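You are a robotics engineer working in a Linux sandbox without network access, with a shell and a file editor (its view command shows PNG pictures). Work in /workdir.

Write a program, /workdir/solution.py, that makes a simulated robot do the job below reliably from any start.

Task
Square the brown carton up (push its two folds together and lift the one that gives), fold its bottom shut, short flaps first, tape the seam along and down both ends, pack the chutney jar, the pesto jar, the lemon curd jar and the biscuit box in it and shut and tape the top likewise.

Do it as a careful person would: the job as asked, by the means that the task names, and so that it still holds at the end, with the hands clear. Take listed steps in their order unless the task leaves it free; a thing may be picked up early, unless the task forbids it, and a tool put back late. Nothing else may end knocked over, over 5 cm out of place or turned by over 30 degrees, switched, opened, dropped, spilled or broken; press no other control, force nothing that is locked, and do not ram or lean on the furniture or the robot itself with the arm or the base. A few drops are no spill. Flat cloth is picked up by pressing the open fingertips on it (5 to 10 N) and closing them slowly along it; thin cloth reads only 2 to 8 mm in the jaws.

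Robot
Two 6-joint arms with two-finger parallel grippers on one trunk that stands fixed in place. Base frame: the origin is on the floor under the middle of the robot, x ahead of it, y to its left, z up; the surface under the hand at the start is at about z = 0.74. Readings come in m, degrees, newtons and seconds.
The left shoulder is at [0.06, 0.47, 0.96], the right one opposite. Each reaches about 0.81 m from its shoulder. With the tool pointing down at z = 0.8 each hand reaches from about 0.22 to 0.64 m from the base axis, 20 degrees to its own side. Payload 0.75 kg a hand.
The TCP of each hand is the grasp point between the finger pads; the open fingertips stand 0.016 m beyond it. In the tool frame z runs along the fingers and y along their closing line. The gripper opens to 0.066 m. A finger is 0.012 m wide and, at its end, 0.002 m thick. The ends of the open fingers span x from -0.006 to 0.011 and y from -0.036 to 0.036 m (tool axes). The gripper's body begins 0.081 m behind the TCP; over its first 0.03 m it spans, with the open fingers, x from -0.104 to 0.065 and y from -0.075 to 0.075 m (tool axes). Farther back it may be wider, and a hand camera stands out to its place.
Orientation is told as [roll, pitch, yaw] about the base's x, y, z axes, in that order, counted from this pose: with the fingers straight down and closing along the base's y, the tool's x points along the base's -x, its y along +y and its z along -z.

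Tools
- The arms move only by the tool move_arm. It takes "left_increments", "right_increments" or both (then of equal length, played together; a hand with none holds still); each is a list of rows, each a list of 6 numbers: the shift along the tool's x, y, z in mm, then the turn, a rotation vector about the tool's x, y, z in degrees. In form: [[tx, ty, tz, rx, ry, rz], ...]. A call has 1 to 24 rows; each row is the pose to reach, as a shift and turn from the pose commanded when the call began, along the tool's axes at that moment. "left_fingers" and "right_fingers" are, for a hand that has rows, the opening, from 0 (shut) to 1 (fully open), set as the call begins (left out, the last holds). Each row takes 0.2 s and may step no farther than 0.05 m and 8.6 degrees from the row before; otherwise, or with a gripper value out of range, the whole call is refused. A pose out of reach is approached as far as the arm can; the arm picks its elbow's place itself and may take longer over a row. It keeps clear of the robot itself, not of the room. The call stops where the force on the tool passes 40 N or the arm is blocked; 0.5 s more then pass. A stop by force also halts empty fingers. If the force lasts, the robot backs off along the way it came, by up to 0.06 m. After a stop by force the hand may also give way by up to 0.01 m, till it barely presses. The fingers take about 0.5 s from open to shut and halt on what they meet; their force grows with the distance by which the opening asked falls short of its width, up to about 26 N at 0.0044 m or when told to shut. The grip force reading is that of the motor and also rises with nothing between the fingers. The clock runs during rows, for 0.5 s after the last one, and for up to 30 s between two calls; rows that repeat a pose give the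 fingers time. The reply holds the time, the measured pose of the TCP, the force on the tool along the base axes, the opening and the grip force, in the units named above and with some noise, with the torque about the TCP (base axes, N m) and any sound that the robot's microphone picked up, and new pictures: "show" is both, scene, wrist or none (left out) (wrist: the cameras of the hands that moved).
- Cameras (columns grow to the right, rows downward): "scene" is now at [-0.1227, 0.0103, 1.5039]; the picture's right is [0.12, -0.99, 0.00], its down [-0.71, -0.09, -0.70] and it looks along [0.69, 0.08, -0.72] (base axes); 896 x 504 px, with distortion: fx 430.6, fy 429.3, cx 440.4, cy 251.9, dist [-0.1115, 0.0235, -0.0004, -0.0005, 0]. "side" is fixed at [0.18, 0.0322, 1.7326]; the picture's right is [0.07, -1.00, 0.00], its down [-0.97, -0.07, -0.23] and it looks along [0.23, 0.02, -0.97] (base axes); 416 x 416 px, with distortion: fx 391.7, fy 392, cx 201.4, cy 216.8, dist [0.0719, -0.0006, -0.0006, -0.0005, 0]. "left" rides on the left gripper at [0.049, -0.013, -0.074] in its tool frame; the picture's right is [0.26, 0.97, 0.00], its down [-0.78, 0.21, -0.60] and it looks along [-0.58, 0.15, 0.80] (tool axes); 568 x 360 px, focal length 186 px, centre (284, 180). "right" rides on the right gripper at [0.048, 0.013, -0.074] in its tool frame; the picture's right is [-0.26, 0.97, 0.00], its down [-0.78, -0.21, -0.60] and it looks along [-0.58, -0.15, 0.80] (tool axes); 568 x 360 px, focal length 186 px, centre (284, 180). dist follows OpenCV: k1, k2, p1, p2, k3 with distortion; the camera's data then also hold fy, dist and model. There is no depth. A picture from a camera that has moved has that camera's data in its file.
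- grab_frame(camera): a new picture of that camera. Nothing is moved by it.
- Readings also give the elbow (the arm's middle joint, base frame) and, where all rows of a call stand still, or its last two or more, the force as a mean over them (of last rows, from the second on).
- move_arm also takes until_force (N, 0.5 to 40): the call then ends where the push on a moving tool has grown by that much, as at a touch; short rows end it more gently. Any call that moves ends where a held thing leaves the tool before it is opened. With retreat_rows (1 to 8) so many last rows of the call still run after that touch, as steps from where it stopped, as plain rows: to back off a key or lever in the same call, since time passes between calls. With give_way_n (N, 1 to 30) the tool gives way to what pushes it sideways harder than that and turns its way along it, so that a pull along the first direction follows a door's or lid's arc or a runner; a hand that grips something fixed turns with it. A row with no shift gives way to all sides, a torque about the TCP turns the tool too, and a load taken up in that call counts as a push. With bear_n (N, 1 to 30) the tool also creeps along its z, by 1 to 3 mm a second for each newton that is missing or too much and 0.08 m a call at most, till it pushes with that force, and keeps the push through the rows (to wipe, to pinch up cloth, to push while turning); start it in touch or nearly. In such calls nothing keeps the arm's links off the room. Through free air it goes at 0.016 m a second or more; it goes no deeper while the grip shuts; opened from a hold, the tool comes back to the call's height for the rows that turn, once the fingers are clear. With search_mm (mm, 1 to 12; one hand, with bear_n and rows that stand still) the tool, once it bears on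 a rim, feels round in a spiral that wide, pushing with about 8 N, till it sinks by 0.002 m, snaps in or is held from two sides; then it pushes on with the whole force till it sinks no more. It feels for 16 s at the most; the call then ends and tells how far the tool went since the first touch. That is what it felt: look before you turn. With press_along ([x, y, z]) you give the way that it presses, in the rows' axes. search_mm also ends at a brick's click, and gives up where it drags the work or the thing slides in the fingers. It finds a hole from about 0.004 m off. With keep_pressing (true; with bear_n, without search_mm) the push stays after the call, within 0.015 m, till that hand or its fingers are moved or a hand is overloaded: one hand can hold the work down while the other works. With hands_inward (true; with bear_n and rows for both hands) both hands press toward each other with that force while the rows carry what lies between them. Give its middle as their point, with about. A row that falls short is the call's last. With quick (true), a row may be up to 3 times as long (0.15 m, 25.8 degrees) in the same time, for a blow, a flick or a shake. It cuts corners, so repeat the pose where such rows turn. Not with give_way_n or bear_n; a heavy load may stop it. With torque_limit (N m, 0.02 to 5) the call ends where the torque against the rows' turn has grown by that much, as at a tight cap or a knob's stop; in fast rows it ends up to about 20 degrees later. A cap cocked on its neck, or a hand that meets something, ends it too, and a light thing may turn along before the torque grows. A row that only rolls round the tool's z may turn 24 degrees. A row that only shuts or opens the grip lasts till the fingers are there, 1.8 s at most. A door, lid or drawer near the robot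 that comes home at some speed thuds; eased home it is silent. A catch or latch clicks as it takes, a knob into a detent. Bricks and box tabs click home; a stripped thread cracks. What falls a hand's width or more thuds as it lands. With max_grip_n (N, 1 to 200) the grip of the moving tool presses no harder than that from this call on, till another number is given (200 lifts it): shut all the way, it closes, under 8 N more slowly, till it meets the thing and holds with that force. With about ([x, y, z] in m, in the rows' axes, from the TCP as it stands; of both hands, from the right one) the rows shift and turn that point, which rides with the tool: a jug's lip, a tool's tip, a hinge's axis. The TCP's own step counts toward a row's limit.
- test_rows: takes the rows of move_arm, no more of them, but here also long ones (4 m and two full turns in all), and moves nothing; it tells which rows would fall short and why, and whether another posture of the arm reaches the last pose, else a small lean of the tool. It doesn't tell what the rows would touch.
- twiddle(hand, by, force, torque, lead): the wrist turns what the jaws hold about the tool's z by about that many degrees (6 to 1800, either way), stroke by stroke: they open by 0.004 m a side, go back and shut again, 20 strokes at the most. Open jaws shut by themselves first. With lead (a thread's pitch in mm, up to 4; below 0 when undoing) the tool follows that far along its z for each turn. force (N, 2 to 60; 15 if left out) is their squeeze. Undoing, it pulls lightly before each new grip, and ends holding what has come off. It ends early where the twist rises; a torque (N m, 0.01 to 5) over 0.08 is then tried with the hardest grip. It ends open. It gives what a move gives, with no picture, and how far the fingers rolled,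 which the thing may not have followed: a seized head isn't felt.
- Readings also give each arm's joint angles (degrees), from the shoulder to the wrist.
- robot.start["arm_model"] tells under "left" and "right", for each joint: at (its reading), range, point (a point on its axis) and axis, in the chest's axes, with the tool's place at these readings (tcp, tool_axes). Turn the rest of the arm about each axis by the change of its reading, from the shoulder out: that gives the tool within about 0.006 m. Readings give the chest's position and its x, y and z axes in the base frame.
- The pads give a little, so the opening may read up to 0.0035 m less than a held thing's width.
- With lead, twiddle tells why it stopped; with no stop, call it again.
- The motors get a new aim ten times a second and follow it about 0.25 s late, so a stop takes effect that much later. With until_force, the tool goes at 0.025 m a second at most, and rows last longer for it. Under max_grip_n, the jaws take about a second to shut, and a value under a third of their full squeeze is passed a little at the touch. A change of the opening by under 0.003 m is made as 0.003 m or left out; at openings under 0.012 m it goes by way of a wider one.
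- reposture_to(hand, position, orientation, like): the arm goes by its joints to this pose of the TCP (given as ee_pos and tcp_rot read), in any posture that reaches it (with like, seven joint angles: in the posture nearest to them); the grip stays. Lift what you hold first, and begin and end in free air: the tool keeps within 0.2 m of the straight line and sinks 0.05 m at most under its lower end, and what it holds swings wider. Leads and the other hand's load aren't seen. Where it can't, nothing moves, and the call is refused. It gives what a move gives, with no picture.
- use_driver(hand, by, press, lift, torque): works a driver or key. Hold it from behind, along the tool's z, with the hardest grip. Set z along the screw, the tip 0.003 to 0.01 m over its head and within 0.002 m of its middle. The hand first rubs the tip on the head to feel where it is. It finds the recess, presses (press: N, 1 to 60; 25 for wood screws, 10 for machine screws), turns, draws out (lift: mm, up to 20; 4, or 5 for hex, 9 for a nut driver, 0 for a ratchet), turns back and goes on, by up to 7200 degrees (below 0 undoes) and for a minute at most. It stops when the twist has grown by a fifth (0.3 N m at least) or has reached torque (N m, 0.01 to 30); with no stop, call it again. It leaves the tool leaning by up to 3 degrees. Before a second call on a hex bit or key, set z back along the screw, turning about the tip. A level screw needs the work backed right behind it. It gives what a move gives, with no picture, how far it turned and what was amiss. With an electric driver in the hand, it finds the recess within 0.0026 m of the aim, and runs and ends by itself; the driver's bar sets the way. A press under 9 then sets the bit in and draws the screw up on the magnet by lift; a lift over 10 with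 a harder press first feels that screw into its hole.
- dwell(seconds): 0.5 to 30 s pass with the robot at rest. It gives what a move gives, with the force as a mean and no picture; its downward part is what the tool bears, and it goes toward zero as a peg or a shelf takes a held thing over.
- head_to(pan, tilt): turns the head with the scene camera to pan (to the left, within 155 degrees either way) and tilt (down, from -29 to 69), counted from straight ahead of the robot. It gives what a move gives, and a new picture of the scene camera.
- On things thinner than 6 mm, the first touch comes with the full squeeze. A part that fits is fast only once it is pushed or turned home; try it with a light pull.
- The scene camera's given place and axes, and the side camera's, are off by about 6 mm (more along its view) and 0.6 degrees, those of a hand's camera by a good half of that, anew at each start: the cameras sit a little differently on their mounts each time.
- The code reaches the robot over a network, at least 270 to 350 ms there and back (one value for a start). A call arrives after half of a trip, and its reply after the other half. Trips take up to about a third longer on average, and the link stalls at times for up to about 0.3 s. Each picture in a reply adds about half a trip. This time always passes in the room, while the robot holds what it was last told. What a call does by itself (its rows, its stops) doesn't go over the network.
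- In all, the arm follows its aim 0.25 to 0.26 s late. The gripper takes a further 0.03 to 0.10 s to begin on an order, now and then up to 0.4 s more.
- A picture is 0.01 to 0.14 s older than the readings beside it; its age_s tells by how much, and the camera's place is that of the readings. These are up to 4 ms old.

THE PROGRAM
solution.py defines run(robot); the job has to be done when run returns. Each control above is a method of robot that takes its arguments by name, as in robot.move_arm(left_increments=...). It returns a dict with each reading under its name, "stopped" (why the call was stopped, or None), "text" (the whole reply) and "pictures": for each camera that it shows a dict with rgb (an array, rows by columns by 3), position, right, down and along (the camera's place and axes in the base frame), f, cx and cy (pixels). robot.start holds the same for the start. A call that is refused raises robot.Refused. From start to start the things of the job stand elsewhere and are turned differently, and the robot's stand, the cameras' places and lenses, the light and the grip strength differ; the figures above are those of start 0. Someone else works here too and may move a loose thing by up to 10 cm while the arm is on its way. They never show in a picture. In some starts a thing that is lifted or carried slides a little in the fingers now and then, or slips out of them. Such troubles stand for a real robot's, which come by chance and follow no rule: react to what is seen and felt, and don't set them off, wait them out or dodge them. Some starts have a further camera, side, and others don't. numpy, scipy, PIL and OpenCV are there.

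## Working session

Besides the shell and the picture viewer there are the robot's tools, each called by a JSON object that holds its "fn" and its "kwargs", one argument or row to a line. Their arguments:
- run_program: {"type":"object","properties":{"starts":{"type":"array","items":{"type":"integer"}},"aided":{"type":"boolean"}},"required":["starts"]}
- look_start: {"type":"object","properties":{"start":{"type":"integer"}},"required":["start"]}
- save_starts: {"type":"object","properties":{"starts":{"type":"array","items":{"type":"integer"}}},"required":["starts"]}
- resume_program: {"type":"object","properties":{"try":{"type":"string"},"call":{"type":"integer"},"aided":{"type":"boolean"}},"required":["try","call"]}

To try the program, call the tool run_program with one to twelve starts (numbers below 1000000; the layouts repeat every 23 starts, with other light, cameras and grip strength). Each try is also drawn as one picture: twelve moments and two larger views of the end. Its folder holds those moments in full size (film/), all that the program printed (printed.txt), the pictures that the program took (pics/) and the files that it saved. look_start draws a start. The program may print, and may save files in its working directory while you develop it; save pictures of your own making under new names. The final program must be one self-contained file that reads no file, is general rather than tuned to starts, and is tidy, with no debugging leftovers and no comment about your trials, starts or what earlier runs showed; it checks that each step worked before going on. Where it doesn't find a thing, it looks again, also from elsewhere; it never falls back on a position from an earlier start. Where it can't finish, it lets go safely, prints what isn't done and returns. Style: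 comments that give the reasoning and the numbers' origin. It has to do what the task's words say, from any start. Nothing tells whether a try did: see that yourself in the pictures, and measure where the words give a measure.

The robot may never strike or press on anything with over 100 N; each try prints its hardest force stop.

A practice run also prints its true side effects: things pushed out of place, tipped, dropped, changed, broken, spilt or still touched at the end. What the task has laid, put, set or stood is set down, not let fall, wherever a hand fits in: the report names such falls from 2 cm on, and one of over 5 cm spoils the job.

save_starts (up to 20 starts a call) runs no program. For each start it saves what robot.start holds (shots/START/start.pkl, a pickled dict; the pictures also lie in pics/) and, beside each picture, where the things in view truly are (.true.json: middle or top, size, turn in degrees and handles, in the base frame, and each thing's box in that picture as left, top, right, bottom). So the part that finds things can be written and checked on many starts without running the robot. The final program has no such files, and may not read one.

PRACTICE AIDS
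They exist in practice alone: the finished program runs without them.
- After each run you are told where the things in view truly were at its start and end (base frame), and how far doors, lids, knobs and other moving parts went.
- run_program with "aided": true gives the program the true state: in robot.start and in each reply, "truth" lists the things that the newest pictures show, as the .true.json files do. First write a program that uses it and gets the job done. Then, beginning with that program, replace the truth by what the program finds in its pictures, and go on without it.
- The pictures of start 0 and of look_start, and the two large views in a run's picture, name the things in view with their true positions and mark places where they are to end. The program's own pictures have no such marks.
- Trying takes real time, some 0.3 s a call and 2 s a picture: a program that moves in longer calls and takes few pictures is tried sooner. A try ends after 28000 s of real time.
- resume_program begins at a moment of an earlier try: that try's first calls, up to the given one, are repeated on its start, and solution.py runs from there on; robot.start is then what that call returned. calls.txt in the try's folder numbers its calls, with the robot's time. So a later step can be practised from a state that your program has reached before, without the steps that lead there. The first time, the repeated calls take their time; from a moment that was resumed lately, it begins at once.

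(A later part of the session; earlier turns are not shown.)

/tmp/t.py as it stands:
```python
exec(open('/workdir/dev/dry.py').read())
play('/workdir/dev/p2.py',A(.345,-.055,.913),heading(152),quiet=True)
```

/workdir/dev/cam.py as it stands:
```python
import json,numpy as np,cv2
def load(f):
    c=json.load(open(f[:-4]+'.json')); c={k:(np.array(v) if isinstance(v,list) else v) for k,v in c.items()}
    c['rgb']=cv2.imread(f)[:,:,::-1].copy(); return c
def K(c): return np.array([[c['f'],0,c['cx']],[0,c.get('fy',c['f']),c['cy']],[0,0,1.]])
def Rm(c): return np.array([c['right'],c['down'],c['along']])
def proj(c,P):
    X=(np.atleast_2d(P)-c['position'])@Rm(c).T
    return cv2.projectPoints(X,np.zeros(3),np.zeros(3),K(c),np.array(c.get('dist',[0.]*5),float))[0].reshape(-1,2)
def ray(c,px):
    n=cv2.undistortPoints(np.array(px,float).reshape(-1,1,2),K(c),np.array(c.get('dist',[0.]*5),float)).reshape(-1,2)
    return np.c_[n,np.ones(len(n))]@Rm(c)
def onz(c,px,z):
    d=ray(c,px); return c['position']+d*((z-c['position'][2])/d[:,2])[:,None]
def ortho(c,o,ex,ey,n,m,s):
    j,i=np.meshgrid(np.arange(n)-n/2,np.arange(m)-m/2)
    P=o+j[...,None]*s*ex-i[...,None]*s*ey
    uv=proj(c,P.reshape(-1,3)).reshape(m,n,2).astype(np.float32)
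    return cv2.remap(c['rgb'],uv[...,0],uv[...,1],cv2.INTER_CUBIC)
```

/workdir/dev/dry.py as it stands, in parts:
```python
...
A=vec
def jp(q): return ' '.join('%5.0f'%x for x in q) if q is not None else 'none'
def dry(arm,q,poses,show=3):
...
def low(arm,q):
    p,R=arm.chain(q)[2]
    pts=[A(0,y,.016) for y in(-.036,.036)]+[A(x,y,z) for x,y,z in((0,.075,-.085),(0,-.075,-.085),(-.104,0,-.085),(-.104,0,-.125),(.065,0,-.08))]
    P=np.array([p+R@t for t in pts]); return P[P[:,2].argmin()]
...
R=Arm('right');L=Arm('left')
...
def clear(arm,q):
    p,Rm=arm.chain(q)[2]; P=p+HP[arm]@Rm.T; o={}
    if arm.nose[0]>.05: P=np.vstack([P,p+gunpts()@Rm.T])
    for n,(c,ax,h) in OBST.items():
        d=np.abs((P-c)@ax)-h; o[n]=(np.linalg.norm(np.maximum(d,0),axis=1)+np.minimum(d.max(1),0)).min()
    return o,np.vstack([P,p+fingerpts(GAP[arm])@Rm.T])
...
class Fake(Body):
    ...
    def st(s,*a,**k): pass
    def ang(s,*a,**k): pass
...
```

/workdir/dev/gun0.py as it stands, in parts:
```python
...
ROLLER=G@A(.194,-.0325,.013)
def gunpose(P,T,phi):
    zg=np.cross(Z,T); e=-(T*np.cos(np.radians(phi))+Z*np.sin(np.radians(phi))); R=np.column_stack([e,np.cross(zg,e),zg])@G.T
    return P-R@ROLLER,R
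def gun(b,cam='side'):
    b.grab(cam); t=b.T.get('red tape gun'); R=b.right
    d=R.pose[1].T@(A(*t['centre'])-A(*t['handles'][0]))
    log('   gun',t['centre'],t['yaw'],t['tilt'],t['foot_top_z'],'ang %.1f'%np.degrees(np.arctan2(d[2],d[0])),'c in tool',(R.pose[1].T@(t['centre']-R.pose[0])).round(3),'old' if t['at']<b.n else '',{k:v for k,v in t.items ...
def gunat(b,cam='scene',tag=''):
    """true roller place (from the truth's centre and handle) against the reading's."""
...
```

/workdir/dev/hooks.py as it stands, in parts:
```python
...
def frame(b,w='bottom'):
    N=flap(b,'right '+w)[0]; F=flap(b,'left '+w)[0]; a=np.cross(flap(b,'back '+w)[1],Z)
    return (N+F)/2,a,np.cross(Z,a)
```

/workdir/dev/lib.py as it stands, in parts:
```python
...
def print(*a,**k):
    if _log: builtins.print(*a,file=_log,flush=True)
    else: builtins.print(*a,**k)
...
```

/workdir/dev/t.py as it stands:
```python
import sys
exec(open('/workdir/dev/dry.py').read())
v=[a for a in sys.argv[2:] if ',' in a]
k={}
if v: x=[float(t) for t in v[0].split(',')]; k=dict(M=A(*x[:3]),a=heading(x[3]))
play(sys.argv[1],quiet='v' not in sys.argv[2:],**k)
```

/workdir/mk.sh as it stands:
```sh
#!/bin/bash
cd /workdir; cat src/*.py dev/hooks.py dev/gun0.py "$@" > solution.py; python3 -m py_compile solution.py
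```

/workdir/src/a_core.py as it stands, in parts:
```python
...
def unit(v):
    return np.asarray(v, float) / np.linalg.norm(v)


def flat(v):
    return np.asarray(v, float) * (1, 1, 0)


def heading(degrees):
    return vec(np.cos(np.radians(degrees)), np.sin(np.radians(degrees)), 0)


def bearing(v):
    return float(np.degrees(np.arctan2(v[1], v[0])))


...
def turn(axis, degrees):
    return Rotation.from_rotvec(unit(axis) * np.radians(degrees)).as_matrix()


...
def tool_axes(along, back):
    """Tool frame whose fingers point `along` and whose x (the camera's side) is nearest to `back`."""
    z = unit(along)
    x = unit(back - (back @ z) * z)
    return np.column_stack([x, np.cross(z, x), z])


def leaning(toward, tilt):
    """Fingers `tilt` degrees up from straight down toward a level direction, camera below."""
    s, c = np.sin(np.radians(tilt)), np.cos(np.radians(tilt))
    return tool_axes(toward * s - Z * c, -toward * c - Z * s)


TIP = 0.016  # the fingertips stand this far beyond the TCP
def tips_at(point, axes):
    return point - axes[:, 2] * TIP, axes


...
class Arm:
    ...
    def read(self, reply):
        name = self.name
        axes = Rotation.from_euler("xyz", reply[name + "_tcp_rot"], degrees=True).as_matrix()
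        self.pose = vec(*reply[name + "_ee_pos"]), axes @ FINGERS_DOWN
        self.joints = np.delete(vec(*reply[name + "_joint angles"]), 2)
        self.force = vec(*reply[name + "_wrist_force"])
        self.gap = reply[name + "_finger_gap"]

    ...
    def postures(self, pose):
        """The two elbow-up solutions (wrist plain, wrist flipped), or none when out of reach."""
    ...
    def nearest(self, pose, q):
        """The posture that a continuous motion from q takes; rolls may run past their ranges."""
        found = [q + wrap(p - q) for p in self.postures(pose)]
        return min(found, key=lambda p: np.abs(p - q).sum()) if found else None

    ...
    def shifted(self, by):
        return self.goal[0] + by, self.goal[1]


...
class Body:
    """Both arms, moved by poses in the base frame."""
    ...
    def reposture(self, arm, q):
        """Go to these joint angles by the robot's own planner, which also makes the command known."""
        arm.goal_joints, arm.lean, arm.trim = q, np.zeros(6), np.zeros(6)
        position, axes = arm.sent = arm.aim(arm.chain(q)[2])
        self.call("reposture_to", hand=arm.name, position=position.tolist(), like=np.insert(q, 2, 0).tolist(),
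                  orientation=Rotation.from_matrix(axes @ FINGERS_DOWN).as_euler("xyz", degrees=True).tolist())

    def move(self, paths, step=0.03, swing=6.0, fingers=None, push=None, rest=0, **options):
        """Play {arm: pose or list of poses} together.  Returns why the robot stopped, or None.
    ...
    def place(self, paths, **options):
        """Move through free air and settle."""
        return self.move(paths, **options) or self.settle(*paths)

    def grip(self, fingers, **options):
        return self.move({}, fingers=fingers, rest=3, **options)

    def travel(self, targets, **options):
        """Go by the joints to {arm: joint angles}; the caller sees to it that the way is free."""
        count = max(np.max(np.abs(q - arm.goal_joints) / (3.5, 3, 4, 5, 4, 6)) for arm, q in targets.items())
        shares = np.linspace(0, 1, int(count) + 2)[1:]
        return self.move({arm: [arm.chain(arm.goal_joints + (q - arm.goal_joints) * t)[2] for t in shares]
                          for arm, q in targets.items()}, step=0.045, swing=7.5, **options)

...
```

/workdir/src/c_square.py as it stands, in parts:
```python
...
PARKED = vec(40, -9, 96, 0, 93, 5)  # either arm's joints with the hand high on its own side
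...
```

View /workdir/v/m.png

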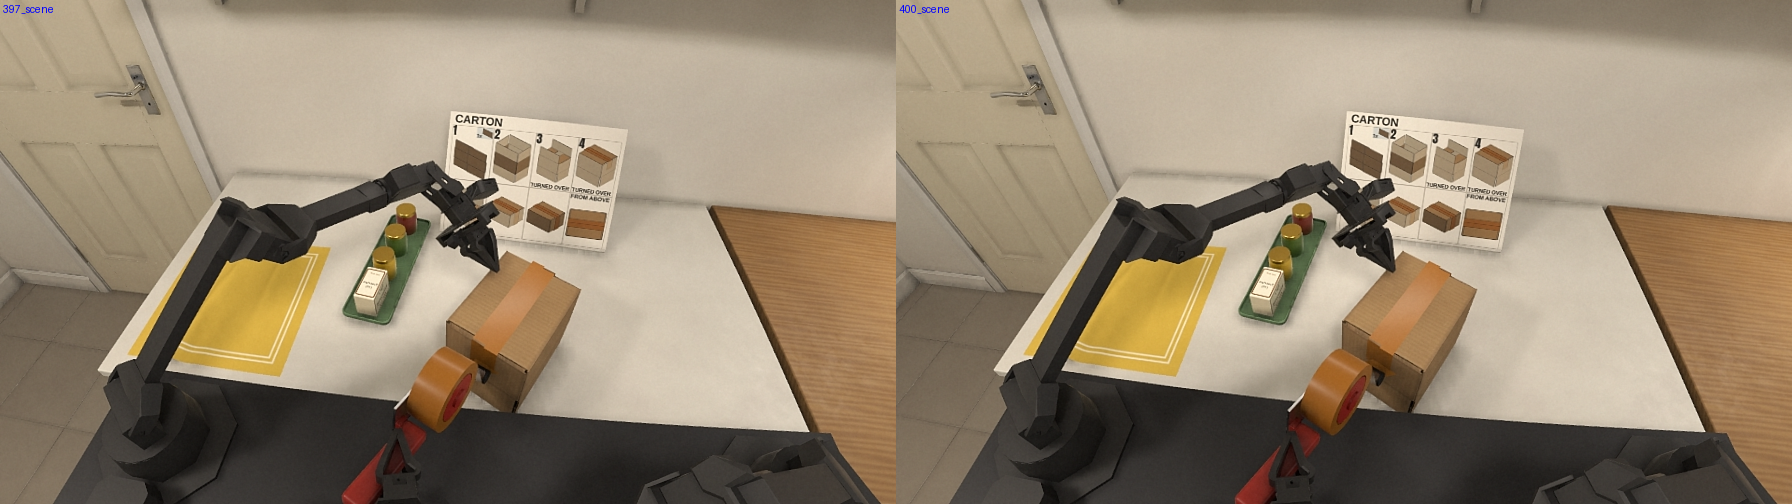

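View /workdir/start0/pics/000_scene.png

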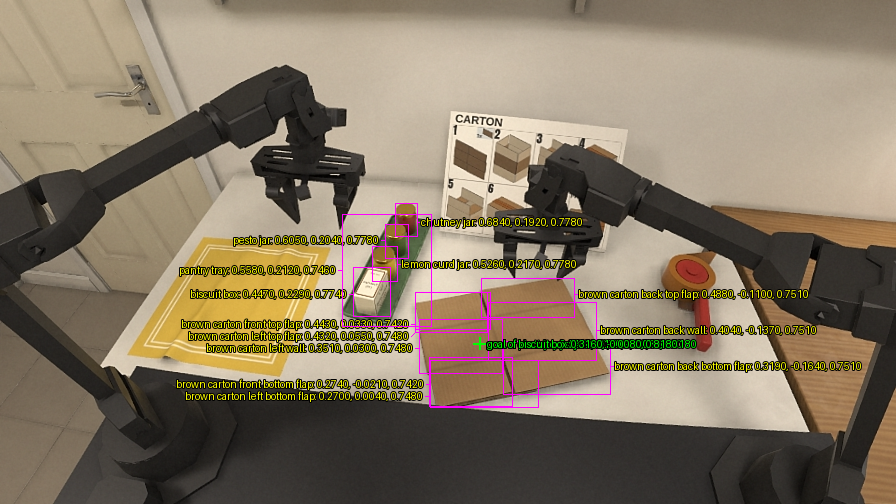

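```bash
cd /workdir && cat > dev/r1.py <<'E'
def run(robot):
    b=Body(robot,resume=("087",259)); L,R=b.arms; R.nose=ROLLER
    M,a,s=frame(b); top=M+Z*.006; O=top-b.extra.get('d',0)
    def at(x,z,phi,rho=0,y=0):
        P=O+a*x+Z*z+s*y; p,Rm=gunpose(P,a,phi); T=turn(a,rho); return P+T@(p-P),T@Rm
    ax=leaning(s,50); p=top-a*.04-s*.058
    b.move({L:L.shifted(-s*.08)},fingers={L:1})
    b.travel({L:L.postures((tips_at(p+Z*.04-s*.05,ax)))[0]})
    b.place({L:tips_at(p+Z*.02,ax)}); b.move({L:tips_at(p,ax)},step=.006,push={L:-Z*8}); b.st(); b.ang('left on')
    b.move({R:[at(.03,.008,85),at(.06,.008,65),at(.09,.008,45,y=.005)]},step=.005,swing=3); gunat(b,tag='top')
    b.move({R:at(.118,.010,30,y=.008)},step=.005,push={R:-Z*1})
    b.move({R:at(.122,-.004,9,10,.012)},step=.005,swing=3,push={R:-Z*0}); gunat(b,tag='below')
    b.move({R:at(.096,-.008,9,10,.012)},step=.005,push={R:-a*5}); gunat(b,tag='wall'); b.ang(cam=None)
    b.move({R:at(.096,-.055,9,10,.012)},step=.005); gunat(b,tag='down'); b.ang(cam=None)
    b.move({R:at(.100,-.055,52,0,.012)},step=.005,swing=3); gunat(b,tag='cut'); b.ang(cam=None)
    b.move({R:[at(.13,-.04,50),at(.13,.05,60)]},push={R:a*0},step=.01); gunat(b,tag='off')
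    b.move({R:R.shifted(s*.2)}); b.ang('away')
    b.move({L:[L.shifted(Z*.03),L.shifted(Z*.08-s*.08)]},push={L:0*Z},step=.012); b.ang('left off')
    c=A(.528,-.489,.769); e=heading(-14); n=np.cross(Z,e); g=c-e*.048-n*.018
    def hand(t): return tool_axes(e*np.sin(np.radians(t))-Z*np.cos(np.radians(t)),e)
    b.travel({R:R.nearest((g+Z*.22+e*.04,hand(8)),R.goal_joints),L:PARKED}); gunat(b,tag='above')
    R.nose=Z*TIP
    b.move({R:[(g+Z*.12+e*.04,hand(8)),(g+Z*.06+e*.01,hand(8)),(g,hand(8))]},step=.01); b.st('down'); gun(b,'scene')
    b.grip({R:1}); b.move({R:R.shifted(Z*.12)}); gun(b,'scene'); b.ang('gun back')
E
UP=.006 python3 dev/t.py dev/r1.py v; ./mk.sh dev/r1.py
```

```text
l    60    -5   118   -27    38    47 [0.32  0.139 0.968] room 60 q5 38 step 5 rad 0.31 low 0.968 hh 0.154 
l    35    43    54    51    82   -93 [0.423 0.015 0.959] room 27 q5 40 step 6 rad 0.32 low 0.931 hh 0.071 
l    40    46    54    51    77   -91 [ 0.398 -0.028  0.939] room 24 q5 77 step 3 rad 0.55 low 0.939 hh 0.057 
l    40    47    56    52    75   -94 [ 0.398 -0.028  0.919] room 23 q5 75 step 1 rad 0.55 low 0.919 hh 0.059 
r    99    19    75   -59    76    31 [0.162 0.048 1.088] room 50 q5 50 step 2 rad 0.36 low 1.062 hh 0.059 
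r   107    34    64   -69    87    29 [0.105 0.078 1.057] room 36 q5 77 step 1 rad 0.46 low 1.026 hh 0.115 
r   110    52    52   -75    95    14 [0.076 0.103 0.979] room 18 q5 88 step 1 rad 0.52 low 0.930 hh 0.148 
r   108    47    62   -75    92    18 [0.099 0.089 0.975] room 19 q5 92 step 2 rad 0.54 low 0.926 hh 0.142 
r   108    51    63   -75    90    24 [0.099 0.089 0.928] room 19 q5 90 step 1 rad 0.54 low 0.879 hh 0.140 
r    97    16    87   -57    67    42 [0.166 0.038 1.037] room 20 q5 67 step 1 rad 0.43 low 0.884 hh 0.101 box 0.014 
r    95    16    62   -45    78    24 [0.167 0.051 1.152] room 47 q5 68 step 3 rad 0.44 low 1.017 hh 0.105 box 0.029 
r   118   -12    97   -51    90    44 [ 0.065 -0.121  1.152] room 36 q5 78 step 7 rad 0.30 low 1.134 hh 0.136 
l    32    42    49    50    88   -90 [0.439 0.041 0.999] room 24 q5 76 step 1 rad 0.54 low 0.929 hh 0.278 Traceback (most recent call last):
  File "/workdir/dev/t.py", line 6, in <module>
    play(sys.argv[1],quiet='v' not in sys.argv[2:],**k)
    ~~~~^^^^^^^^^^^^^^^^^^^^^^^^^^^^^^^^^^^^^^^^^^^^^^^
  File "<string>", line 103, in play
  File "<string>", line 21, in run
  File "<string>", line 282, in travel
  File "<string>", line 233, in move
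  File "<string>", line 60, in aim
  File "<string>", line 143, in aim
Failed: the right arm cannot reach [ 0.503 -0.426  1.003]
```

```bash
cd /workdir && sed -i 's/b.travel({R:R.nearest((g+Z\*.22+e\*.04,hand(8)),R.goal_joints),L:PARKED})/b.travel({L:PARKED}); b.travel({R:R.postures((g+Z*.22+e*.04,hand(8)))[0]})/' dev/r1.py && UP=.006 python3 dev/t.py dev/r1.py v | tail -6; ./mk.sh dev/r1.py
```

```text
r   118   -12    97   -51    90    44 [ 0.065 -0.121  1.152] room 36 q5 78 step 7 rad 0.30 low 1.134 hh 0.136 
l    32    42    49    50    88   -90 [0.439 0.041 0.999] room 24 q5 76 step 1 rad 0.54 low 0.929 hh 0.278 
l    40    -9    96     0    93     5 [0.299 0.27  1.066] room 31 q5 89 step 6 rad 0.31 low 1.002 hh 0.337 
r    -4    15    85    -1    73  -169 [ 0.518 -0.505  0.973] room 6 q5 73 step 6 rad 0.30 low 0.973 hh 0.238 <<<<
r    -3    29   111    -3    33  -166 [ 0.479 -0.495  0.753] room 6 q5 33 step 2 rad 0.39 low 0.753 hh 0.630 <<<<
r    -3    14   106    -2    52  -168 [ 0.479 -0.495  0.873] room 7 q5 37 step 5 rad 0.39 low 0.783 hh 0.632 <<<<
```

{"fn": "resume_program", "kwargs": {
  "try": "087_start0",
  "call": 259,
  "aided": true
}}

```text
start 0: the program ran to its end; ended at 435 s after 36 calls; force stops 0; side effects: none; picture: runs/088_start0/film.png
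truly, at the start (base frame, m): brown carton middle [0.358, 0.006, 0.742], turned -72.0 degrees; chutney jar middle [0.684, 0.192, 0.778], turned 73.0 degrees; brown carton inside top [0.316, -0.008, 0.818], turned -72.0 degrees; pesto jar middle [0.605, 0.204, 0.778], turned 82.0 degrees; lemon curd jar middle [0.526, 0.217, 0.778], turned 91.0 degrees; biscuit box middle [0.447, 0.229, 0.774], turned 81.0 degrees; brown carton back bottom flap middle [0.319, -0.164, 0.751], turned to 0.0 degrees (shut 90.0, open 0.0); brown carton back wall middle [0.404, -0.137, 0.751], turned to 178.0 degrees (shut 90.0, open 0.0); brown carton front bottom flap middle [0.274, -0.021, 0.742], turned to 0.0 degrees (shut 90.0, open 0.0); brown carton left bottom flap middle [0.27, 0.004, 0.748], turned to 0.0 degrees (shut 90.0, open 0.0); brown carton left wall middle [0.351, 0.03, 0.748], turned to 2.0 degrees (shut 90.0, open 0.0); brown carton back top flap middle [0.488, -0.11, 0.751], turned to 0.0 degrees (shut 90.0, open 0.0); brown carton front top flap middle [0.443, 0.033, 0.742], turned to 0.0 degrees (shut 90.0, open 0.0); brown carton left top flap middle [0.432, 0.055, 0.748], turned to 0.0 degrees (shut 90.0, open 0.0); pantry tray middle [0.558, 0.212, 0.746], turned 81.0 degrees
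truly, at the end (base frame, m): brown carton middle [0.375, 0.004, 0.866], turned 151.0 degrees; chutney jar middle [0.684, 0.192, 0.778], turned 73.0 degrees; brown carton inside top [0.337, -0.063, 0.911], turned 151.0 degrees; pesto jar middle [0.605, 0.204, 0.778], turned 82.0 degrees; lemon curd jar middle [0.526, 0.217, 0.778], turned 91.0 degrees; biscuit box middle [0.447, 0.229, 0.774], turned 81.0 degrees; red tape gun middle [0.531, -0.49, 0.769], turned -12.0 degrees; brown carton right bottom flap middle [0.279, -0.032, 0.913], turned to 89.8 degrees (shut 90.0, open 0.0); brown carton front bottom flap middle [0.356, -0.029, 0.918], turned to 89.3 degrees (shut 90.0, open 0.0); brown carton right wall middle [0.246, -0.012, 0.866], turned to 87.6 degrees (shut 90.0, open 0.0); brown carton left wall middle [0.424, -0.112, 0.866], turned to 87.6 degrees (shut 90.0, open 0.0); brown carton left top flap middle [0.424, -0.112, 0.782], turned to -1.1 degrees (shut 90.0, open 0.0); brown carton back bottom flap middle [0.313, -0.094, 0.917], turned to 90.1 degrees (shut 90.0, open 0.0); brown carton back wall middle [0.295, -0.127, 0.866], turned to 92.4 degrees (shut 90.0, open 0.0); brown carton left bottom flap middle [0.391, -0.092, 0.913], turned to 89.8 degrees (shut 90.0, open 0.0); brown carton right top flap middle [0.247, -0.012, 0.782], turned to 0.8 degrees (shut 90.0, open 0.0)
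truly, parts that move: brown carton back bottom flap turns from 90 (shut) to 0 (open) degrees: 0 at the start, 0 to 90.3 on the way, 90.1 at the end; brown carton back wall turns from 90 (shut) to 0 (open) degrees: 178 at the start, 92.4 to 178 on the way, 92.4 at the end; brown carton front bottom flap turns from 90 (shut) to 0 (open) degrees: 0 at the start, 0 to 89.3 on the way, 89.3 at the end; brown carton left bottom flap turns from 90 (shut) to 0 (open) degrees: 0 at the start, 0 to 90 on the way, 89.8 at the end; brown carton left wall turns from 90 (shut) to 0 (open) degrees: 2 at the start, 2 to 87.6 on the way, 87.6 at the end; brown carton back top flap turns from 90 (shut) to 0 (open) degrees: 0 at the start, 0 to 3.6 on the way, 0.8 at the end; brown carton front top flap turns from 90 (shut) to 0 (open) degrees: 0 at the start, 0 to 0 on the way, 0 at the end; brown carton left top flap turns from 90 (shut) to 0 (open) degrees: 0 at the start, -1.1 to 0 on the way, -1.1 at the end
```

```bash
cd /workdir && ./L && python3 dev/mont.py last scene 1.0 4 330,150,780,480 -8:
```

```text
/workdir/runs/088_start0/ 05:45
 #264 l tip[ 0.402 -0.028  0.925] lag[-4. -0. -6.] F[ 5. -3. 19.] g0.0659 r tip[ 0.391 -0.088  1.11 ] lag[-1.  4. -0.] F[3. 2. 3.] g0.0216
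left on #265 baB=90 frB=89 leB=90 lw=88 riB=90 | c [0.376, 0.007, 0.866] 149.0 90 
  [266] heard: rip, rip, rip
  [267] heard: rip, rip, rip
   gun top #269 roller [ 0.23  -0.005  0.921] minus read [ 2. 23.  3.] lag [13.  1. 18.] F [  2. -10.  -6.] yaw -27.0 91  {} []
   gun below #272 roller [0.206 0.002 0.918] minus read [ 0. 20.  5.] lag [ 4.  2. 11.] F [  5. -14.  -4.] yaw -29.0 80  {} []
  [273] heard: rip
   gun wall #274 roller [ 0.227 -0.009  0.912] minus read [-1. 22.  3.] lag [ 4.  2. 11.] F [-9. 16. -7.] yaw -28.0 80  {} []
 #274 baB=90 frB=89 leB=90 lw=88 riB=90 | c [0.376, 0.006, 0.866] 150.0 90 
  [275] heard: rip
   gun down #276 roller [ 0.228 -0.009  0.864] minus read [-1. 22.  0.] lag [2. 2. 9.] F [-4.  3. -1.] yaw -28.0 80  {} []
 #276 baB=90 frB=89 leB=90 lw=88 riB=90 | c [0.376, 0.006, 0.866] 150.0 90 
  [277] heard: snap
   gun cut #279 roller [ 0.227 -0.006  0.861] minus read [-6. 31. -4.] lag [-5. 10.  9.] F [-4. 12. -4.] yaw -25.0 92  {} []
 #279 baB=90 frB=89 leB=90 lw=88 riB=90 | c [0.375, 0.004, 0.866] 151.0 90 
   gun off #281 roller [0.198 0.028 0.968] minus read [-5. 30.  0.] lag [ 6.  0. 10.] F [ 1.  1. -7.] yaw -22.0 93  {} []
away #283 baB=90 frB=89 leB=90 lw=88 riB=90 | c [0.375, 0.004, 0.866] 151.0 90 
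left off #285 baB=90 frB=89 leB=90 lw=88 riB=90 | c [0.375, 0.004, 0.866] 151.0 90 
   gun above #289 roller [ 0.651 -0.586  0.864] minus read [ -7. -10.  -7.] lag [3. 2. 6.] F [-8.  2. -5.] yaw -19.0 41  {} []
down #290 l tip[0.296 0.273 1.064] lag[ 2. -3.  1.] F[ 4. -2. -0.] g0.0659 r tip[ 0.479 -0.498  0.752] lag[-0.  3.  1.] F[ 1. -1.  1.] g0.0218
   gun [0.532, -0.489, 0.771] -11.0 2 [0.738, 0.803] ang 9.2 c in tool [ 0.051 -0.022  0.004]  {}
   gun [0.531, -0.49, 0.769] -12.0 0 [0.74, 0.798] ang 8.0 c in tool [ 0.03  -0.018  0.126]  {}
gun back #295 baB=90 frB=89 leB=90 lw=88 riB=90 | c [0.375, 0.004, 0.866] 151.0 90 
/workdir/runs/088_start0 8 (1800, 660)
```

View /workdir/v/m.png

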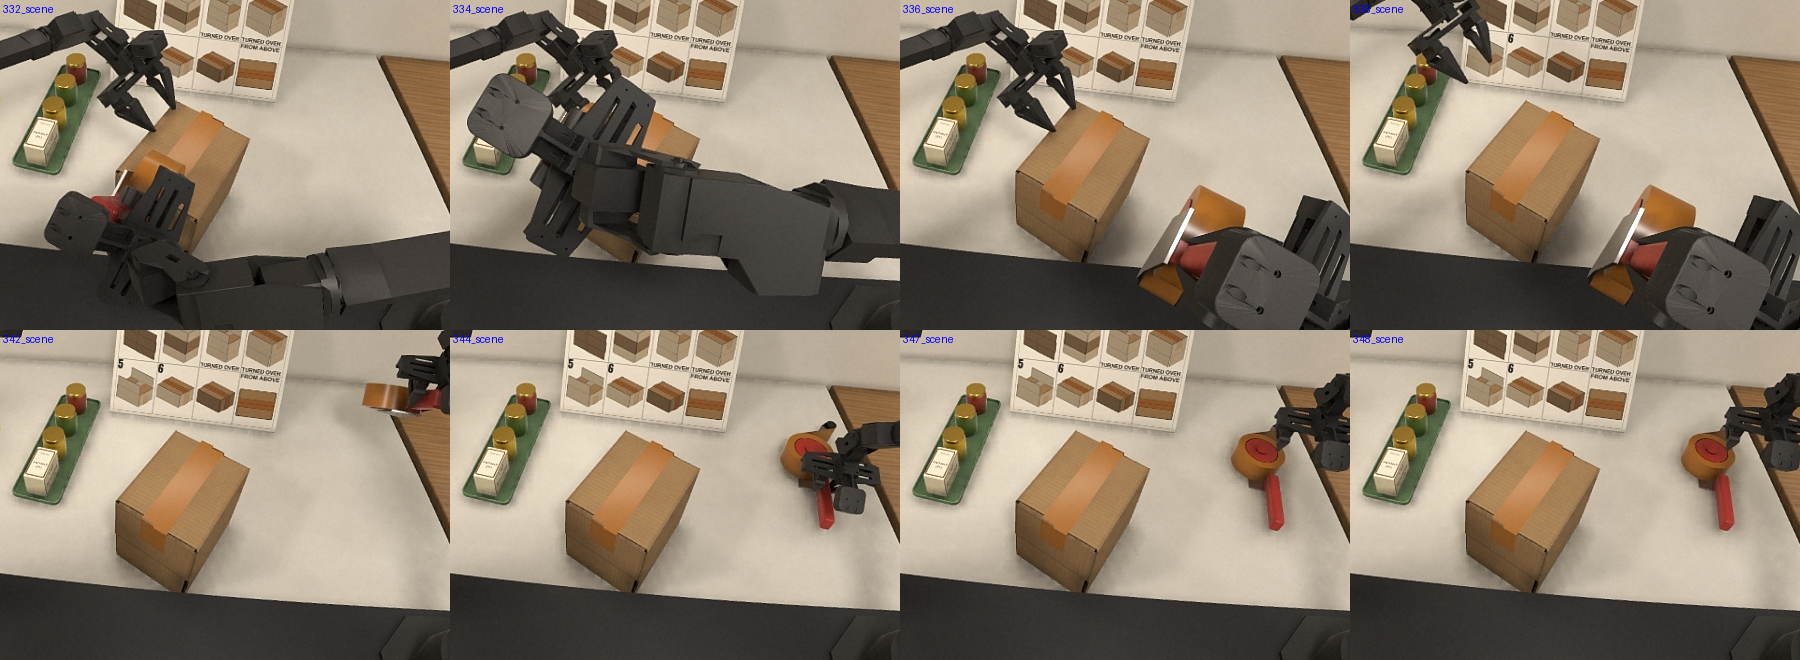

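```bash
cd /workdir
python3 - <<'E'
import sys; sys.path.insert(0,'dev')
from cam import *
import glob
f=sorted(glob.glob('runs/088_start0/pics/*scene.png'))[-1]; c=load(f)
a=np.array([np.cos(np.radians(151)),np.sin(np.radians(151)),0]); Z=np.array([0,0,1.]); s=np.cross(Z,a)
M=np.array([.335,-.062,.866])
im=ortho(c,M+a*.1035,-s*-1,Z,440,440,.0005)
for z in range(-100,101,20): cv2.line(im,(0,220+2*z),(15,220+2*z),(255,0,0))
im2=cv2.resize(c['rgb'][230:430,420:620],None,fx=2.2,fy=2.2,interpolation=cv2.INTER_CUBIC)
cv2.imwrite('v/m.png',np.hstack([im,im2])[:,:,::-1])
E
```

```text
(no output)
```

View /workdir/v/m.png

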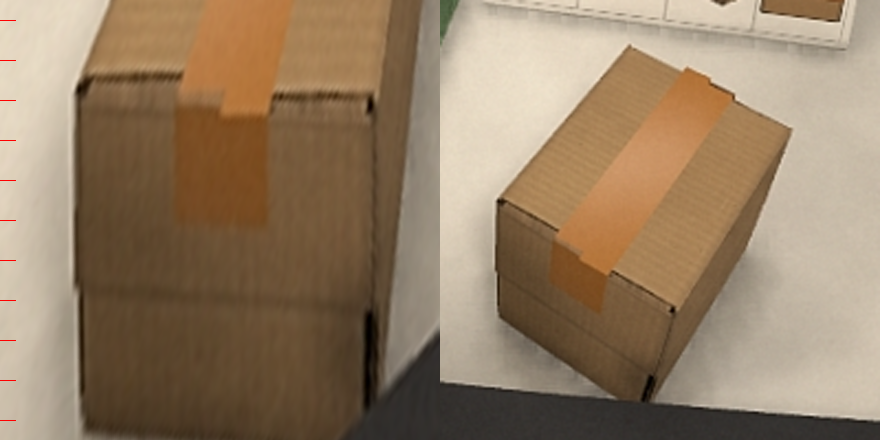

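```bash
cd /workdir && cat > /tmp/f.py <<'E'
exec(open('/workdir/dev/dry.py').read())
for M,ah in ((A(.335,-.062,0),151),(A(.36,-.06,0),150),(A(.35,-.06,0),135),(A(.35,-.06,0),165)):
  a=heading(ah); s=np.cross(Z,a)
  for sg in (1,-1):
   for b0 in (25,35):
    def hand(th,z):
        u=turn(s,th)@Z; be=np.radians(b0*np.cos(np.radians(th)))
        return tips_at(M+s*.0785+Z*z,tool_axes(-s*np.cos(be)-u*np.sin(be),u*sg))
    P=[hand(0,.838)]+[hand(t,.92) for t in range(0,181,10)]+[hand(180,.82)]
    for fl in (0,1):
        q=R.postures(P[0])[fl]; Q=[]
        for p in P: q=R.nearest(p,q); Q.append(q)
        Q=np.array(Q)
        print(ah,sg,b0,fl,jp(Q[0]),'|',jp(Q[10]),'|',jp(Q[-1]),'room %.0f q5 %.0f'%(min(map(room,Q)),abs(Q[:,4]).min()),'plat %.3f low %.3f'%(min(clear(R,q)[0]['plat'] for q in Q),min(low(R,q)[2] for q in Q)))
E
python3 /tmp/f.py
```

```text
151 1 25 0    50    20   148   167    53     3 |    49    21   152   168    83   -89 |    50    25   148   168    57  -178 room -21 q5 32 plat -0.008 low 0.786
151 1 25 1    50    20   148   -13   -53  -177 |    49    21   152   -12   -83  -269 |    50    25   148   -12   -57  -358 room -183 q5 32 plat -0.008 low 0.786
151 1 35 0    51    13   145   164    33     7 |    49    21   152   168    83   -89 |    51    17   145   166    37  -175 room -38 q5 14 plat -0.000 low 0.811
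151 1 35 1    51    13   145   -16   -33  -173 |    49    21   152   -12   -83  -269 |    51    17   145   -14   -37  -355 room -180 q5 14 plat -0.000 low 0.811
151 -1 25 0    50    20   148   167    53  -177 |    49    21   152   168    83  -269 |    50    25   148   168    57  -358 room -183 q5 32 plat -0.008 low 0.768
151 -1 25 1    50    20   148   -13   -53     3 |    49    21   152   -12   -83   -89 |    50    25   148   -12   -57  -178 room -3 q5 32 plat -0.008 low 0.768
151 -1 35 0    51    13   145   164    33  -173 |    49    21   152   168    83  -269 |    51    17   145   166    37  -355 room -180 q5 14 plat -0.006 low 0.793
151 -1 35 1    51    13   145   -16   -33     7 |    49    21   152   -12   -83   -89 |    51    17   145   -14   -37  -175 room 0 q5 14 plat -0.006 low 0.793
150 1 25 0    47    21   145   164    51     4 |    45    22   148   165    81   -88 |    47    25   144   165    55  -177 room -18 q5 32 plat 0.010 low 0.786
150 1 25 1    47    21   145   -16   -51  -176 |    45    22   148   -15   -81  -268 |    47    25   144   -15   -55  -357 room -182 q5 32 plat 0.010 low 0.786
150 1 35 0    48    15   141   160    32    10 |    45    22   148   165    81   -88 |    48    19   141   162    35  -173 room -34 q5 14 plat 0.017 low 0.811
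150 1 35 1    48    15   141   -20   -32  -170 |    45    22   148   -15   -81  -268 |    48    19   141   -18   -35  -353 room -178 q5 14 plat 0.017 low 0.811
150 -1 25 0    47    21   145   164    51  -176 |    45    22   148   165    81  -268 |    47    25   144   165    55  -357 room -182 q5 32 plat 0.010 low 0.768
150 -1 25 1    47    21   145   -16   -51     4 |    45    22   148   -15   -81   -88 |    47    25   144   -15   -55  -177 room -2 q5 32 plat 0.010 low 0.768
150 -1 35 0    48    15   141   160    32  -170 |    45    22   148   165    81  -268 |    48    19   141   162    35  -353 room -178 q5 14 plat 0.012 low 0.793
150 -1 35 1    48    15   141   -20   -32    10 |    45    22   148   -15   -81   -88 |    48    19   141   -18   -35  -173 room 2 q5 14 plat 0.012 low 0.793
135 1 25 0    66    21   145  -156    52    -7 |    68    22   148  -157    81   -94 |    66    25   144  -157    55  -185 room -26 q5 34 plat -0.029 low 0.786
135 1 25 1    66    21   145    24   -52   173 |    68    22   148    23   -81    86 |    66    25   144    23   -55    -5 room 2 q5 34 plat -0.029 low 0.786
135 1 35 0    64    14   142  -150    33   -14 |    68    22   148  -157    81   -94 |    64    18   141  -153    37  -191 room -51 q5 15 plat -0.014 low 0.811
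135 1 35 1    64    14   142    30   -33   166 |    68    22   148    23   -81    86 |    64    18   141    27   -37   -11 room 9 q5 15 plat -0.014 low 0.811
135 -1 25 0    66    21   145  -156    52   173 |    68    22   148  -157    81    86 |    66    25   144  -157    55    -5 room -8 q5 34 plat -0.038 low 0.768
135 -1 25 1    66    21   145    24   -52    -7 |    68    22   148    23   -81   -94 |    66    25   144    23   -55  -185 room -26 q5 34 plat -0.038 low 0.768
135 -1 35 0    64    14   142  -150    33   166 |    68    22   148  -157    81    86 |    64    18   141  -153    37   -11 room -23 q5 15 plat -0.026 low 0.793
135 -1 35 1    64    14   142    30   -33   -14 |    68    22   148    23   -81   -94 |    64    18   141    27   -37  -191 room -51 q5 15 plat -0.026 low 0.793
165 1 25 0    34    22   139   131    52    15 |    30    24   142   135    80   -80 |    34    27   139   133    55  -168 room 7 q5 40 plat 0.032 low 0.786
165 1 25 1    34    22   139   -49   -52  -165 |    30    24   142   -45   -80  -260 |    34    27   139   -47   -55  -348 room -173 q5 40 plat 0.032 low 0.786
165 1 35 0    36    17   137   121    37    28 |    30    24   142   135    80   -80 |    36    20   137   125    39  -157 room 10 q5 24 plat 0.041 low 0.811
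165 1 35 1    36    17   137   -59   -37  -152 |    30    24   142   -45   -80  -260 |    36    20   137   -55   -39  -337 room -162 q5 24 plat 0.041 low 0.811
165 -1 25 0    34    22   139   131    52  -165 |    30    24   142   135    80  -260 |    34    27   139   133    55  -348 room -173 q5 40 plat 0.032 low 0.768
165 -1 25 1    34    22   139   -49   -52    15 |    30    24   142   -45   -80   -80 |    34    27   139   -47   -55  -168 room 7 q5 40 plat 0.032 low 0.768
165 -1 35 0    36    17   137   121    37  -152 |    30    24   142   135    80  -260 |    36    20   137   125    39  -337 room -162 q5 24 plat 0.041 low 0.793
165 -1 35 1    36    17   137   -59   -37    28 |    30    24   142   -45   -80   -80 |    36    20   137   -55   -39  -157 room 18 q5 24 plat 0.041 low 0.793
```

```bash
cd /workdir && cat > /tmp/f.py <<'E'
exec(open('/workdir/dev/dry.py').read())
import itertools
def hand(M,ah,th,z,de,lean,side):
    a=heading(ah); s=np.cross(Z,a); c=turn(s,th-de)@a
    d=-s-Z*np.tan(np.radians(lean))+a*np.tan(np.radians(side)); d=unit(d-(d@c)*c)
    return tips_at(M+s*.0785+Z*z,tool_axes(d,-turn(s,th-de)@Z))
res=[]
for de,l0,l1,side,at,xt in itertools.product((0,20,35),(45,55),(20,45),(-25,0,25),(150,165,180),(.36,.39)):
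  w=[]
  for a0 in (140,160):
    M0=A(.335,-.062,0); M1=A(xt,-.07,0); M2=A(.35,-.06,0)
    P=[hand(M0,a0,0,.845,de,l0,0)]+[hand(M0+(M1-M0)*t,a0+(at-a0)*t,0,.92,de,l0+(l1-l0)*t,side*t) for t in np.linspace(0,1,4)]+[hand(M1,at,t,.92,de,l1,side) for t in range(0,181,15)]
    P+=[hand(M1+(M2-M1)*t,at+(150-at)*t,180,.92,de,l1+(l0-l1)*t,side*(1-t)) for t in np.linspace(0,1,4)]+[hand(M2,150,180,.815,de,l0,0)]
    best=None
    for fl in (0,1):
        q=R.postures(P[0])[fl]; Q=[]
        for p in P: q=R.nearest(p,q); Q.append(q)
        Q=np.array(Q); sc=min(min(map(room,Q))+8,abs(Q[:,4]).min())
        if best is None or sc>best[0]: best=sc,fl,Q
    w.append(best)
  res.append((min(x[0] for x in w),(de,l0,l1,side,at,xt),w))
res.sort(key=lambda r:-r[0])
for sc,k,w in res[:12]:
    Q=w[0][2]; print('%.0f'%sc,k,w[0][1],w[1][1],jp(Q[0]),'|',jp(Q[11]),'|',jp(Q[-1]),'plat %.3f'%min(clear(R,q)[0]['plat'] for q in Q))
E
python3 /tmp/f.py
```

```text
32 (35, 55, 20, 0, 150, 0.39) 1 1    41    13   137   -71   -34    84 |    47    16   147    -3   -66   -55 |    34    23   129   -86   -43   -95 plat 0.029
32 (35, 55, 20, 0, 165, 0.36) 1 1    41    13   137   -71   -34    84 |    34    16   147   -33   -69   -46 |    34    23   129   -86   -43   -95 plat 0.029
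32 (35, 55, 20, 0, 165, 0.39) 1 1    41    13   137   -71   -34    84 |    30    18   141   -38   -67   -43 |    34    23   129   -86   -43   -95 plat 0.029
31 (35, 55, 20, 0, 150, 0.36) 1 1    41    13   137   -71   -34    84 |    53    14   151     3   -69   -56 |    34    23   129   -86   -43   -95 plat 0.029
30 (35, 55, 20, 0, 180, 0.39) 1 1    41    13   137   -71   -34    84 |    21    24   129   -66   -70   -30 |    34    23   129   -86   -43   -95 plat 0.029
30 (35, 55, 20, 0, 180, 0.36) 1 1    41    13   137   -71   -34    84 |    23    21   135   -62   -71   -34 |    34    23   129   -86   -43   -95 plat 0.029
30 (35, 45, 20, 0, 150, 0.36) 1 1    44    15   143   -43   -41    59 |    53    14   151     3   -69   -56 |    34    25   135   -64   -48  -116 plat 0.013
30 (35, 45, 20, 0, 150, 0.39) 1 1    44    15   143   -43   -41    59 |    47    16   147    -3   -66   -55 |    34    25   135   -64   -48  -116 plat 0.013
30 (35, 45, 20, 0, 165, 0.36) 1 1    44    15   143   -43   -41    59 |    34    16   147   -33   -69   -46 |    34    25   135   -64   -48  -116 plat 0.013
30 (35, 45, 20, 0, 165, 0.39) 1 1    44    15   143   -43   -41    59 |    30    18   141   -38   -67   -43 |    34    25   135   -64   -48  -116 plat 0.013
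30 (35, 45, 20, 0, 180, 0.36) 1 1    44    15   143   -43   -41    59 |    23    21   135   -62   -71   -34 |    34    25   135   -64   -48  -116 plat 0.013
30 (35, 45, 20, 0, 180, 0.39) 1 1    44    15   143   -43   -41    59 |    21    24   129   -66   -70   -30 |    34    25   135   -64   -48  -116 plat 0.013
```

```bash
cd /workdir && cat > dev/r2.py <<'E'
def run(robot):
    b=Body(robot,resume=("088",295)); L,R=b.arms
    M,a,s=frame(b); M=flat(M)
    def hands(M,ah,th,z,lean,gap=0,up=0):
        a=heading(ah); s=np.cross(Z,a); c=turn(s,th-35)@a
        d=-s-Z*np.tan(np.radians(lean)); d=unit(d-(d@c)*c)
        return {R:tips_at(M+s*(.0785+gap+.004)+Z*z,tool_axes(d,-turn(s,th-35)@Z)),
                L:tips_at(M-s*(.0785+gap+.004)+Z*z,leaning(s,60))}
    def sq(ah,f): s=np.cross(Z,heading(ah)); return {L:s*f,R:-s*f}
    a0=bearing(a)
    H=hands(M,a0,0,.92,45,.04)
    b.travel({R:PARKED},fingers={R:1}); b.travel({L:L.postures(H[L])[0]},fingers={L:0})
    b.reposture(R,R.postures(H[R])[1]); b.st()
    b.place(hands(M,a0,0,.845,45,.015)); b.ang('outside')
    b.move(hands(M,a0,0,.845,45,0),step=.006); b.st()
    b.move({},push=sq(a0,7),rest=2); b.st('squeeze'); b.ang()
    M1=A(.38,-.07,0); M2=A(.35,-.06,0)
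    b.move(hands(M,a0,0,.875,45),step=.01); b.st('lift'); b.ang()
    b.move(hands(M1,165,0,.92,30),step=.01,swing=4,push=sq(165,7)); b.st('out'); b.ang()
    for t in range(15,181,15):
        b.move(hands(M1,165,t,.92,30),step=.01,swing=5)
        if t%45==0: b.st(t); b.ang()
    b.move(hands(M2,150,180,.835,33),step=.01,swing=4,push=sq(150,7)); b.st('over'); b.ang()
    b.move(hands(M2,150,180,.81,33),step=.006); b.st('down'); b.ang()
    b.move(hands(M2,150,180,.812,33,.02),push=sq(150,0),step=.008); b.ang('free')
    b.move(hands(M2,150,180,.93,33,.05)); b.ang('up')
E
UP=.006 python3 dev/t.py dev/r2.py v; ./mk.sh dev/r2.py
```

```text
r    40    -9    96     0    93     5 [ 0.299 -0.27   1.066] room 13 q5 54 step 6 rad 0.31 low 0.879 hh 0.380 
l    32    38    78    63    76  -112 [0.395 0.045 0.92 ] room 32 q5 76 step 6 rad 0.32 low 0.912 hh 0.265 
r    33    16   141   -68   -47    67 [ 0.287 -0.147  0.845] room 34 q5 45 step 9 rad 0.23 low 0.824 hh 0.190 
l    34    46    79    67    70  -120 [0.383 0.023 0.845] room 24 q5 70 step 3 rad 0.50 low 0.837 hh 0.190 
r    35    17   139   -68   -46    69 [ 0.295 -0.134  0.845] room 37 q5 46 step 1 rad 0.26 low 0.824 hh 0.161 
l    36    46    79    68    68  -119 [0.375 0.01  0.845] room 24 q5 68 step 1 rad 0.50 low 0.837 hh 0.161 
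l    36    46    79    68    68  -119 [0.375 0.01  0.845] room 24 q5 68 step 0 rad 0.50 low 0.837 hh 0.161 
r    35    17   139   -68   -46    69 [ 0.295 -0.134  0.845] room 39 q5 46 step 0 rad 0.27 low 0.824 hh 0.161 
r    35    11   138   -74   -44    78 [ 0.295 -0.134  0.875] room 39 q5 44 step 3 rad 0.27 low 0.834 hh 0.161 
l    36    43    78    66    70  -115 [0.375 0.01  0.875] room 25 q5 69 step 1 rad 0.50 low 0.847 hh 0.161 
r    22    16   127   -86   -61    78 [ 0.359 -0.15   0.92 ] room 41 q5 46 step 2 rad 0.27 low 0.860 hh 0.160 
l    36    34    85    71    59  -108 [0.401 0.01  0.92 ] room 28 q5 59 step 1 rad 0.48 low 0.872 hh 0.160 
r    24    11   128   -88   -52    70 [ 0.359 -0.15   0.92 ] room 46 q5 52 step 2 rad 0.31 low 0.901 hh 0.162 
l    36    34    85    71    59  -108 [0.401 0.01  0.92 ] room 36 q5 59 step 0 rad 0.48 low 0.912 hh 0.162 
r    28     7   132   -83   -42    55 [ 0.359 -0.15   0.92 ] room 46 q5 42 step 4 rad 0.29 low 0.910 hh 0.162 
l    36    34    85    71    59  -108 [0.401 0.01  0.92 ] room 36 q5 59 step 0 rad 0.48 low 0.912 hh 0.162 
r    32     4   136   -68   -35    31 [ 0.359 -0.15   0.92 ] room 42 q5 35 step 7 rad 0.27 low 0.911 hh 0.162 
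l    36    34    85    71    59  -108 [0.401 0.01  0.92 ] room 36 q5 59 step 0 rad 0.48 low 0.912 hh 0.162 
r    35     4   140   -45   -36    -1 [ 0.359 -0.15   0.92 ] room 38 q5 35 step 8 rad 0.25 low 0.905 hh 0.162 
l    36    34    85    71    59  -108 [0.401 0.01  0.92 ] room 36 q5 59 step 0 rad 0.48 low 0.912 hh 0.162 
r    37     7   144   -30   -46   -28 [ 0.359 -0.15   0.92 ] room 34 q5 38 step 8 rad 0.24 low 0.897 hh 0.162 
l    36    34    85    71    59  -108 [0.401 0.01  0.92 ] room 36 q5 59 step 0 rad 0.48 low 0.912 hh 0.162 
r    35    13   145   -28   -60   -46 [ 0.359 -0.15   0.92 ] room 33 q5 50 step 5 rad 0.24 low 0.877 hh 0.162 
l    36    34    85    71    59  -108 [0.401 0.01  0.92 ] room 36 q5 59 step 0 rad 0.48 low 0.912 hh 0.162 
r    31    20   144   -35   -73   -61 [ 0.359 -0.15   0.92 ] room 32 q5 64 step 4 rad 0.24 low 0.856 hh 0.163 
l    36    34    85    71    59  -108 [0.401 0.01  0.92 ] room 36 q5 59 step 0 rad 0.48 low 0.912 hh 0.163 
r    26    24   140   -47   -79   -73 [ 0.359 -0.15   0.92 ] room 26 q5 75 step 3 rad 0.25 low 0.846 hh 0.163 
l    36    34    85    71    59  -108 [0.401 0.01  0.92 ] room 36 q5 59 step 0 rad 0.48 low 0.912 hh 0.163 
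r    22    25   135   -60   -79   -83 [ 0.359 -0.15   0.92 ] room 26 q5 79 step 3 rad 0.27 low 0.845 hh 0.164 
l    36    34    85    71    59  -108 [0.401 0.01  0.92 ] room 36 q5 59 step 0 rad 0.48 low 0.912 hh 0.164 
r    20    24   130   -72   -75   -89 [ 0.359 -0.15   0.92 ] room 27 q5 75 step 3 rad 0.29 low 0.851 hh 0.163 
l    36    34    85    71    59  -108 [0.401 0.01  0.92 ] room 36 q5 59 step 0 rad 0.48 low 0.912 hh 0.163 
r    20    20   127   -81   -69   -95 [ 0.359 -0.15   0.92 ] room 32 q5 69 step 2 rad 0.31 low 0.867 hh 0.162 
l    36    34    85    71    59  -108 [0.401 0.01  0.92 ] room 36 q5 59 step 0 rad 0.48 low 0.912 hh 0.162 
r    22    16   127   -86   -61  -102 [ 0.359 -0.15   0.92 ] room 38 q5 61 step 2 rad 0.32 low 0.878 hh 0.162 
l    36    34    85    71    59  -108 [0.401 0.01  0.92 ] room 36 q5 59 step 0 rad 0.48 low 0.912 hh 0.162 
r    35    24   142   -47   -57  -131 [ 0.309 -0.131  0.835] room 36 q5 56 step 4 rad 0.25 low 0.799 hh 0.160 plat -0.003 box 0.024 <<<<
l    35    50    74    66    70  -118 [0.391 0.011 0.835] room 20 q5 60 step 2 rad 0.48 low 0.827 hh 0.160 
r    35    30   141   -45   -61  -135 [ 0.309 -0.131  0.81 ] room 36 q5 58 step 1 rad 0.25 low 0.774 hh 0.162 plat -0.007 <<<<
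l    35    53    73    67    69  -120 [0.391 0.011 0.81 ] room 17 q5 69 step 1 rad 0.52 low 0.802 hh 0.162 
r    33    29   144   -46   -63  -137 [ 0.299 -0.149  0.812] room 34 q5 61 step 1 rad 0.23 low 0.774 hh 0.175 plat -0.017 <<<<
l    33    52    74    66    71  -121 [0.401 0.029 0.812] room 17 q5 70 step 1 rad 0.52 low 0.802 hh 0.175 
r    30    -4   150   -66   -48  -109 [ 0.284 -0.175  0.93 ] room 28 q5 48 step 8 rad 0.21 low 0.799 hh 0.213 plat -0.011 <<<<
l    29    40    72    62    80  -110 [0.416 0.055 0.93 ] room 21 q5 72 step 3 rad 0.52 low 0.827 hh 0.213 
```

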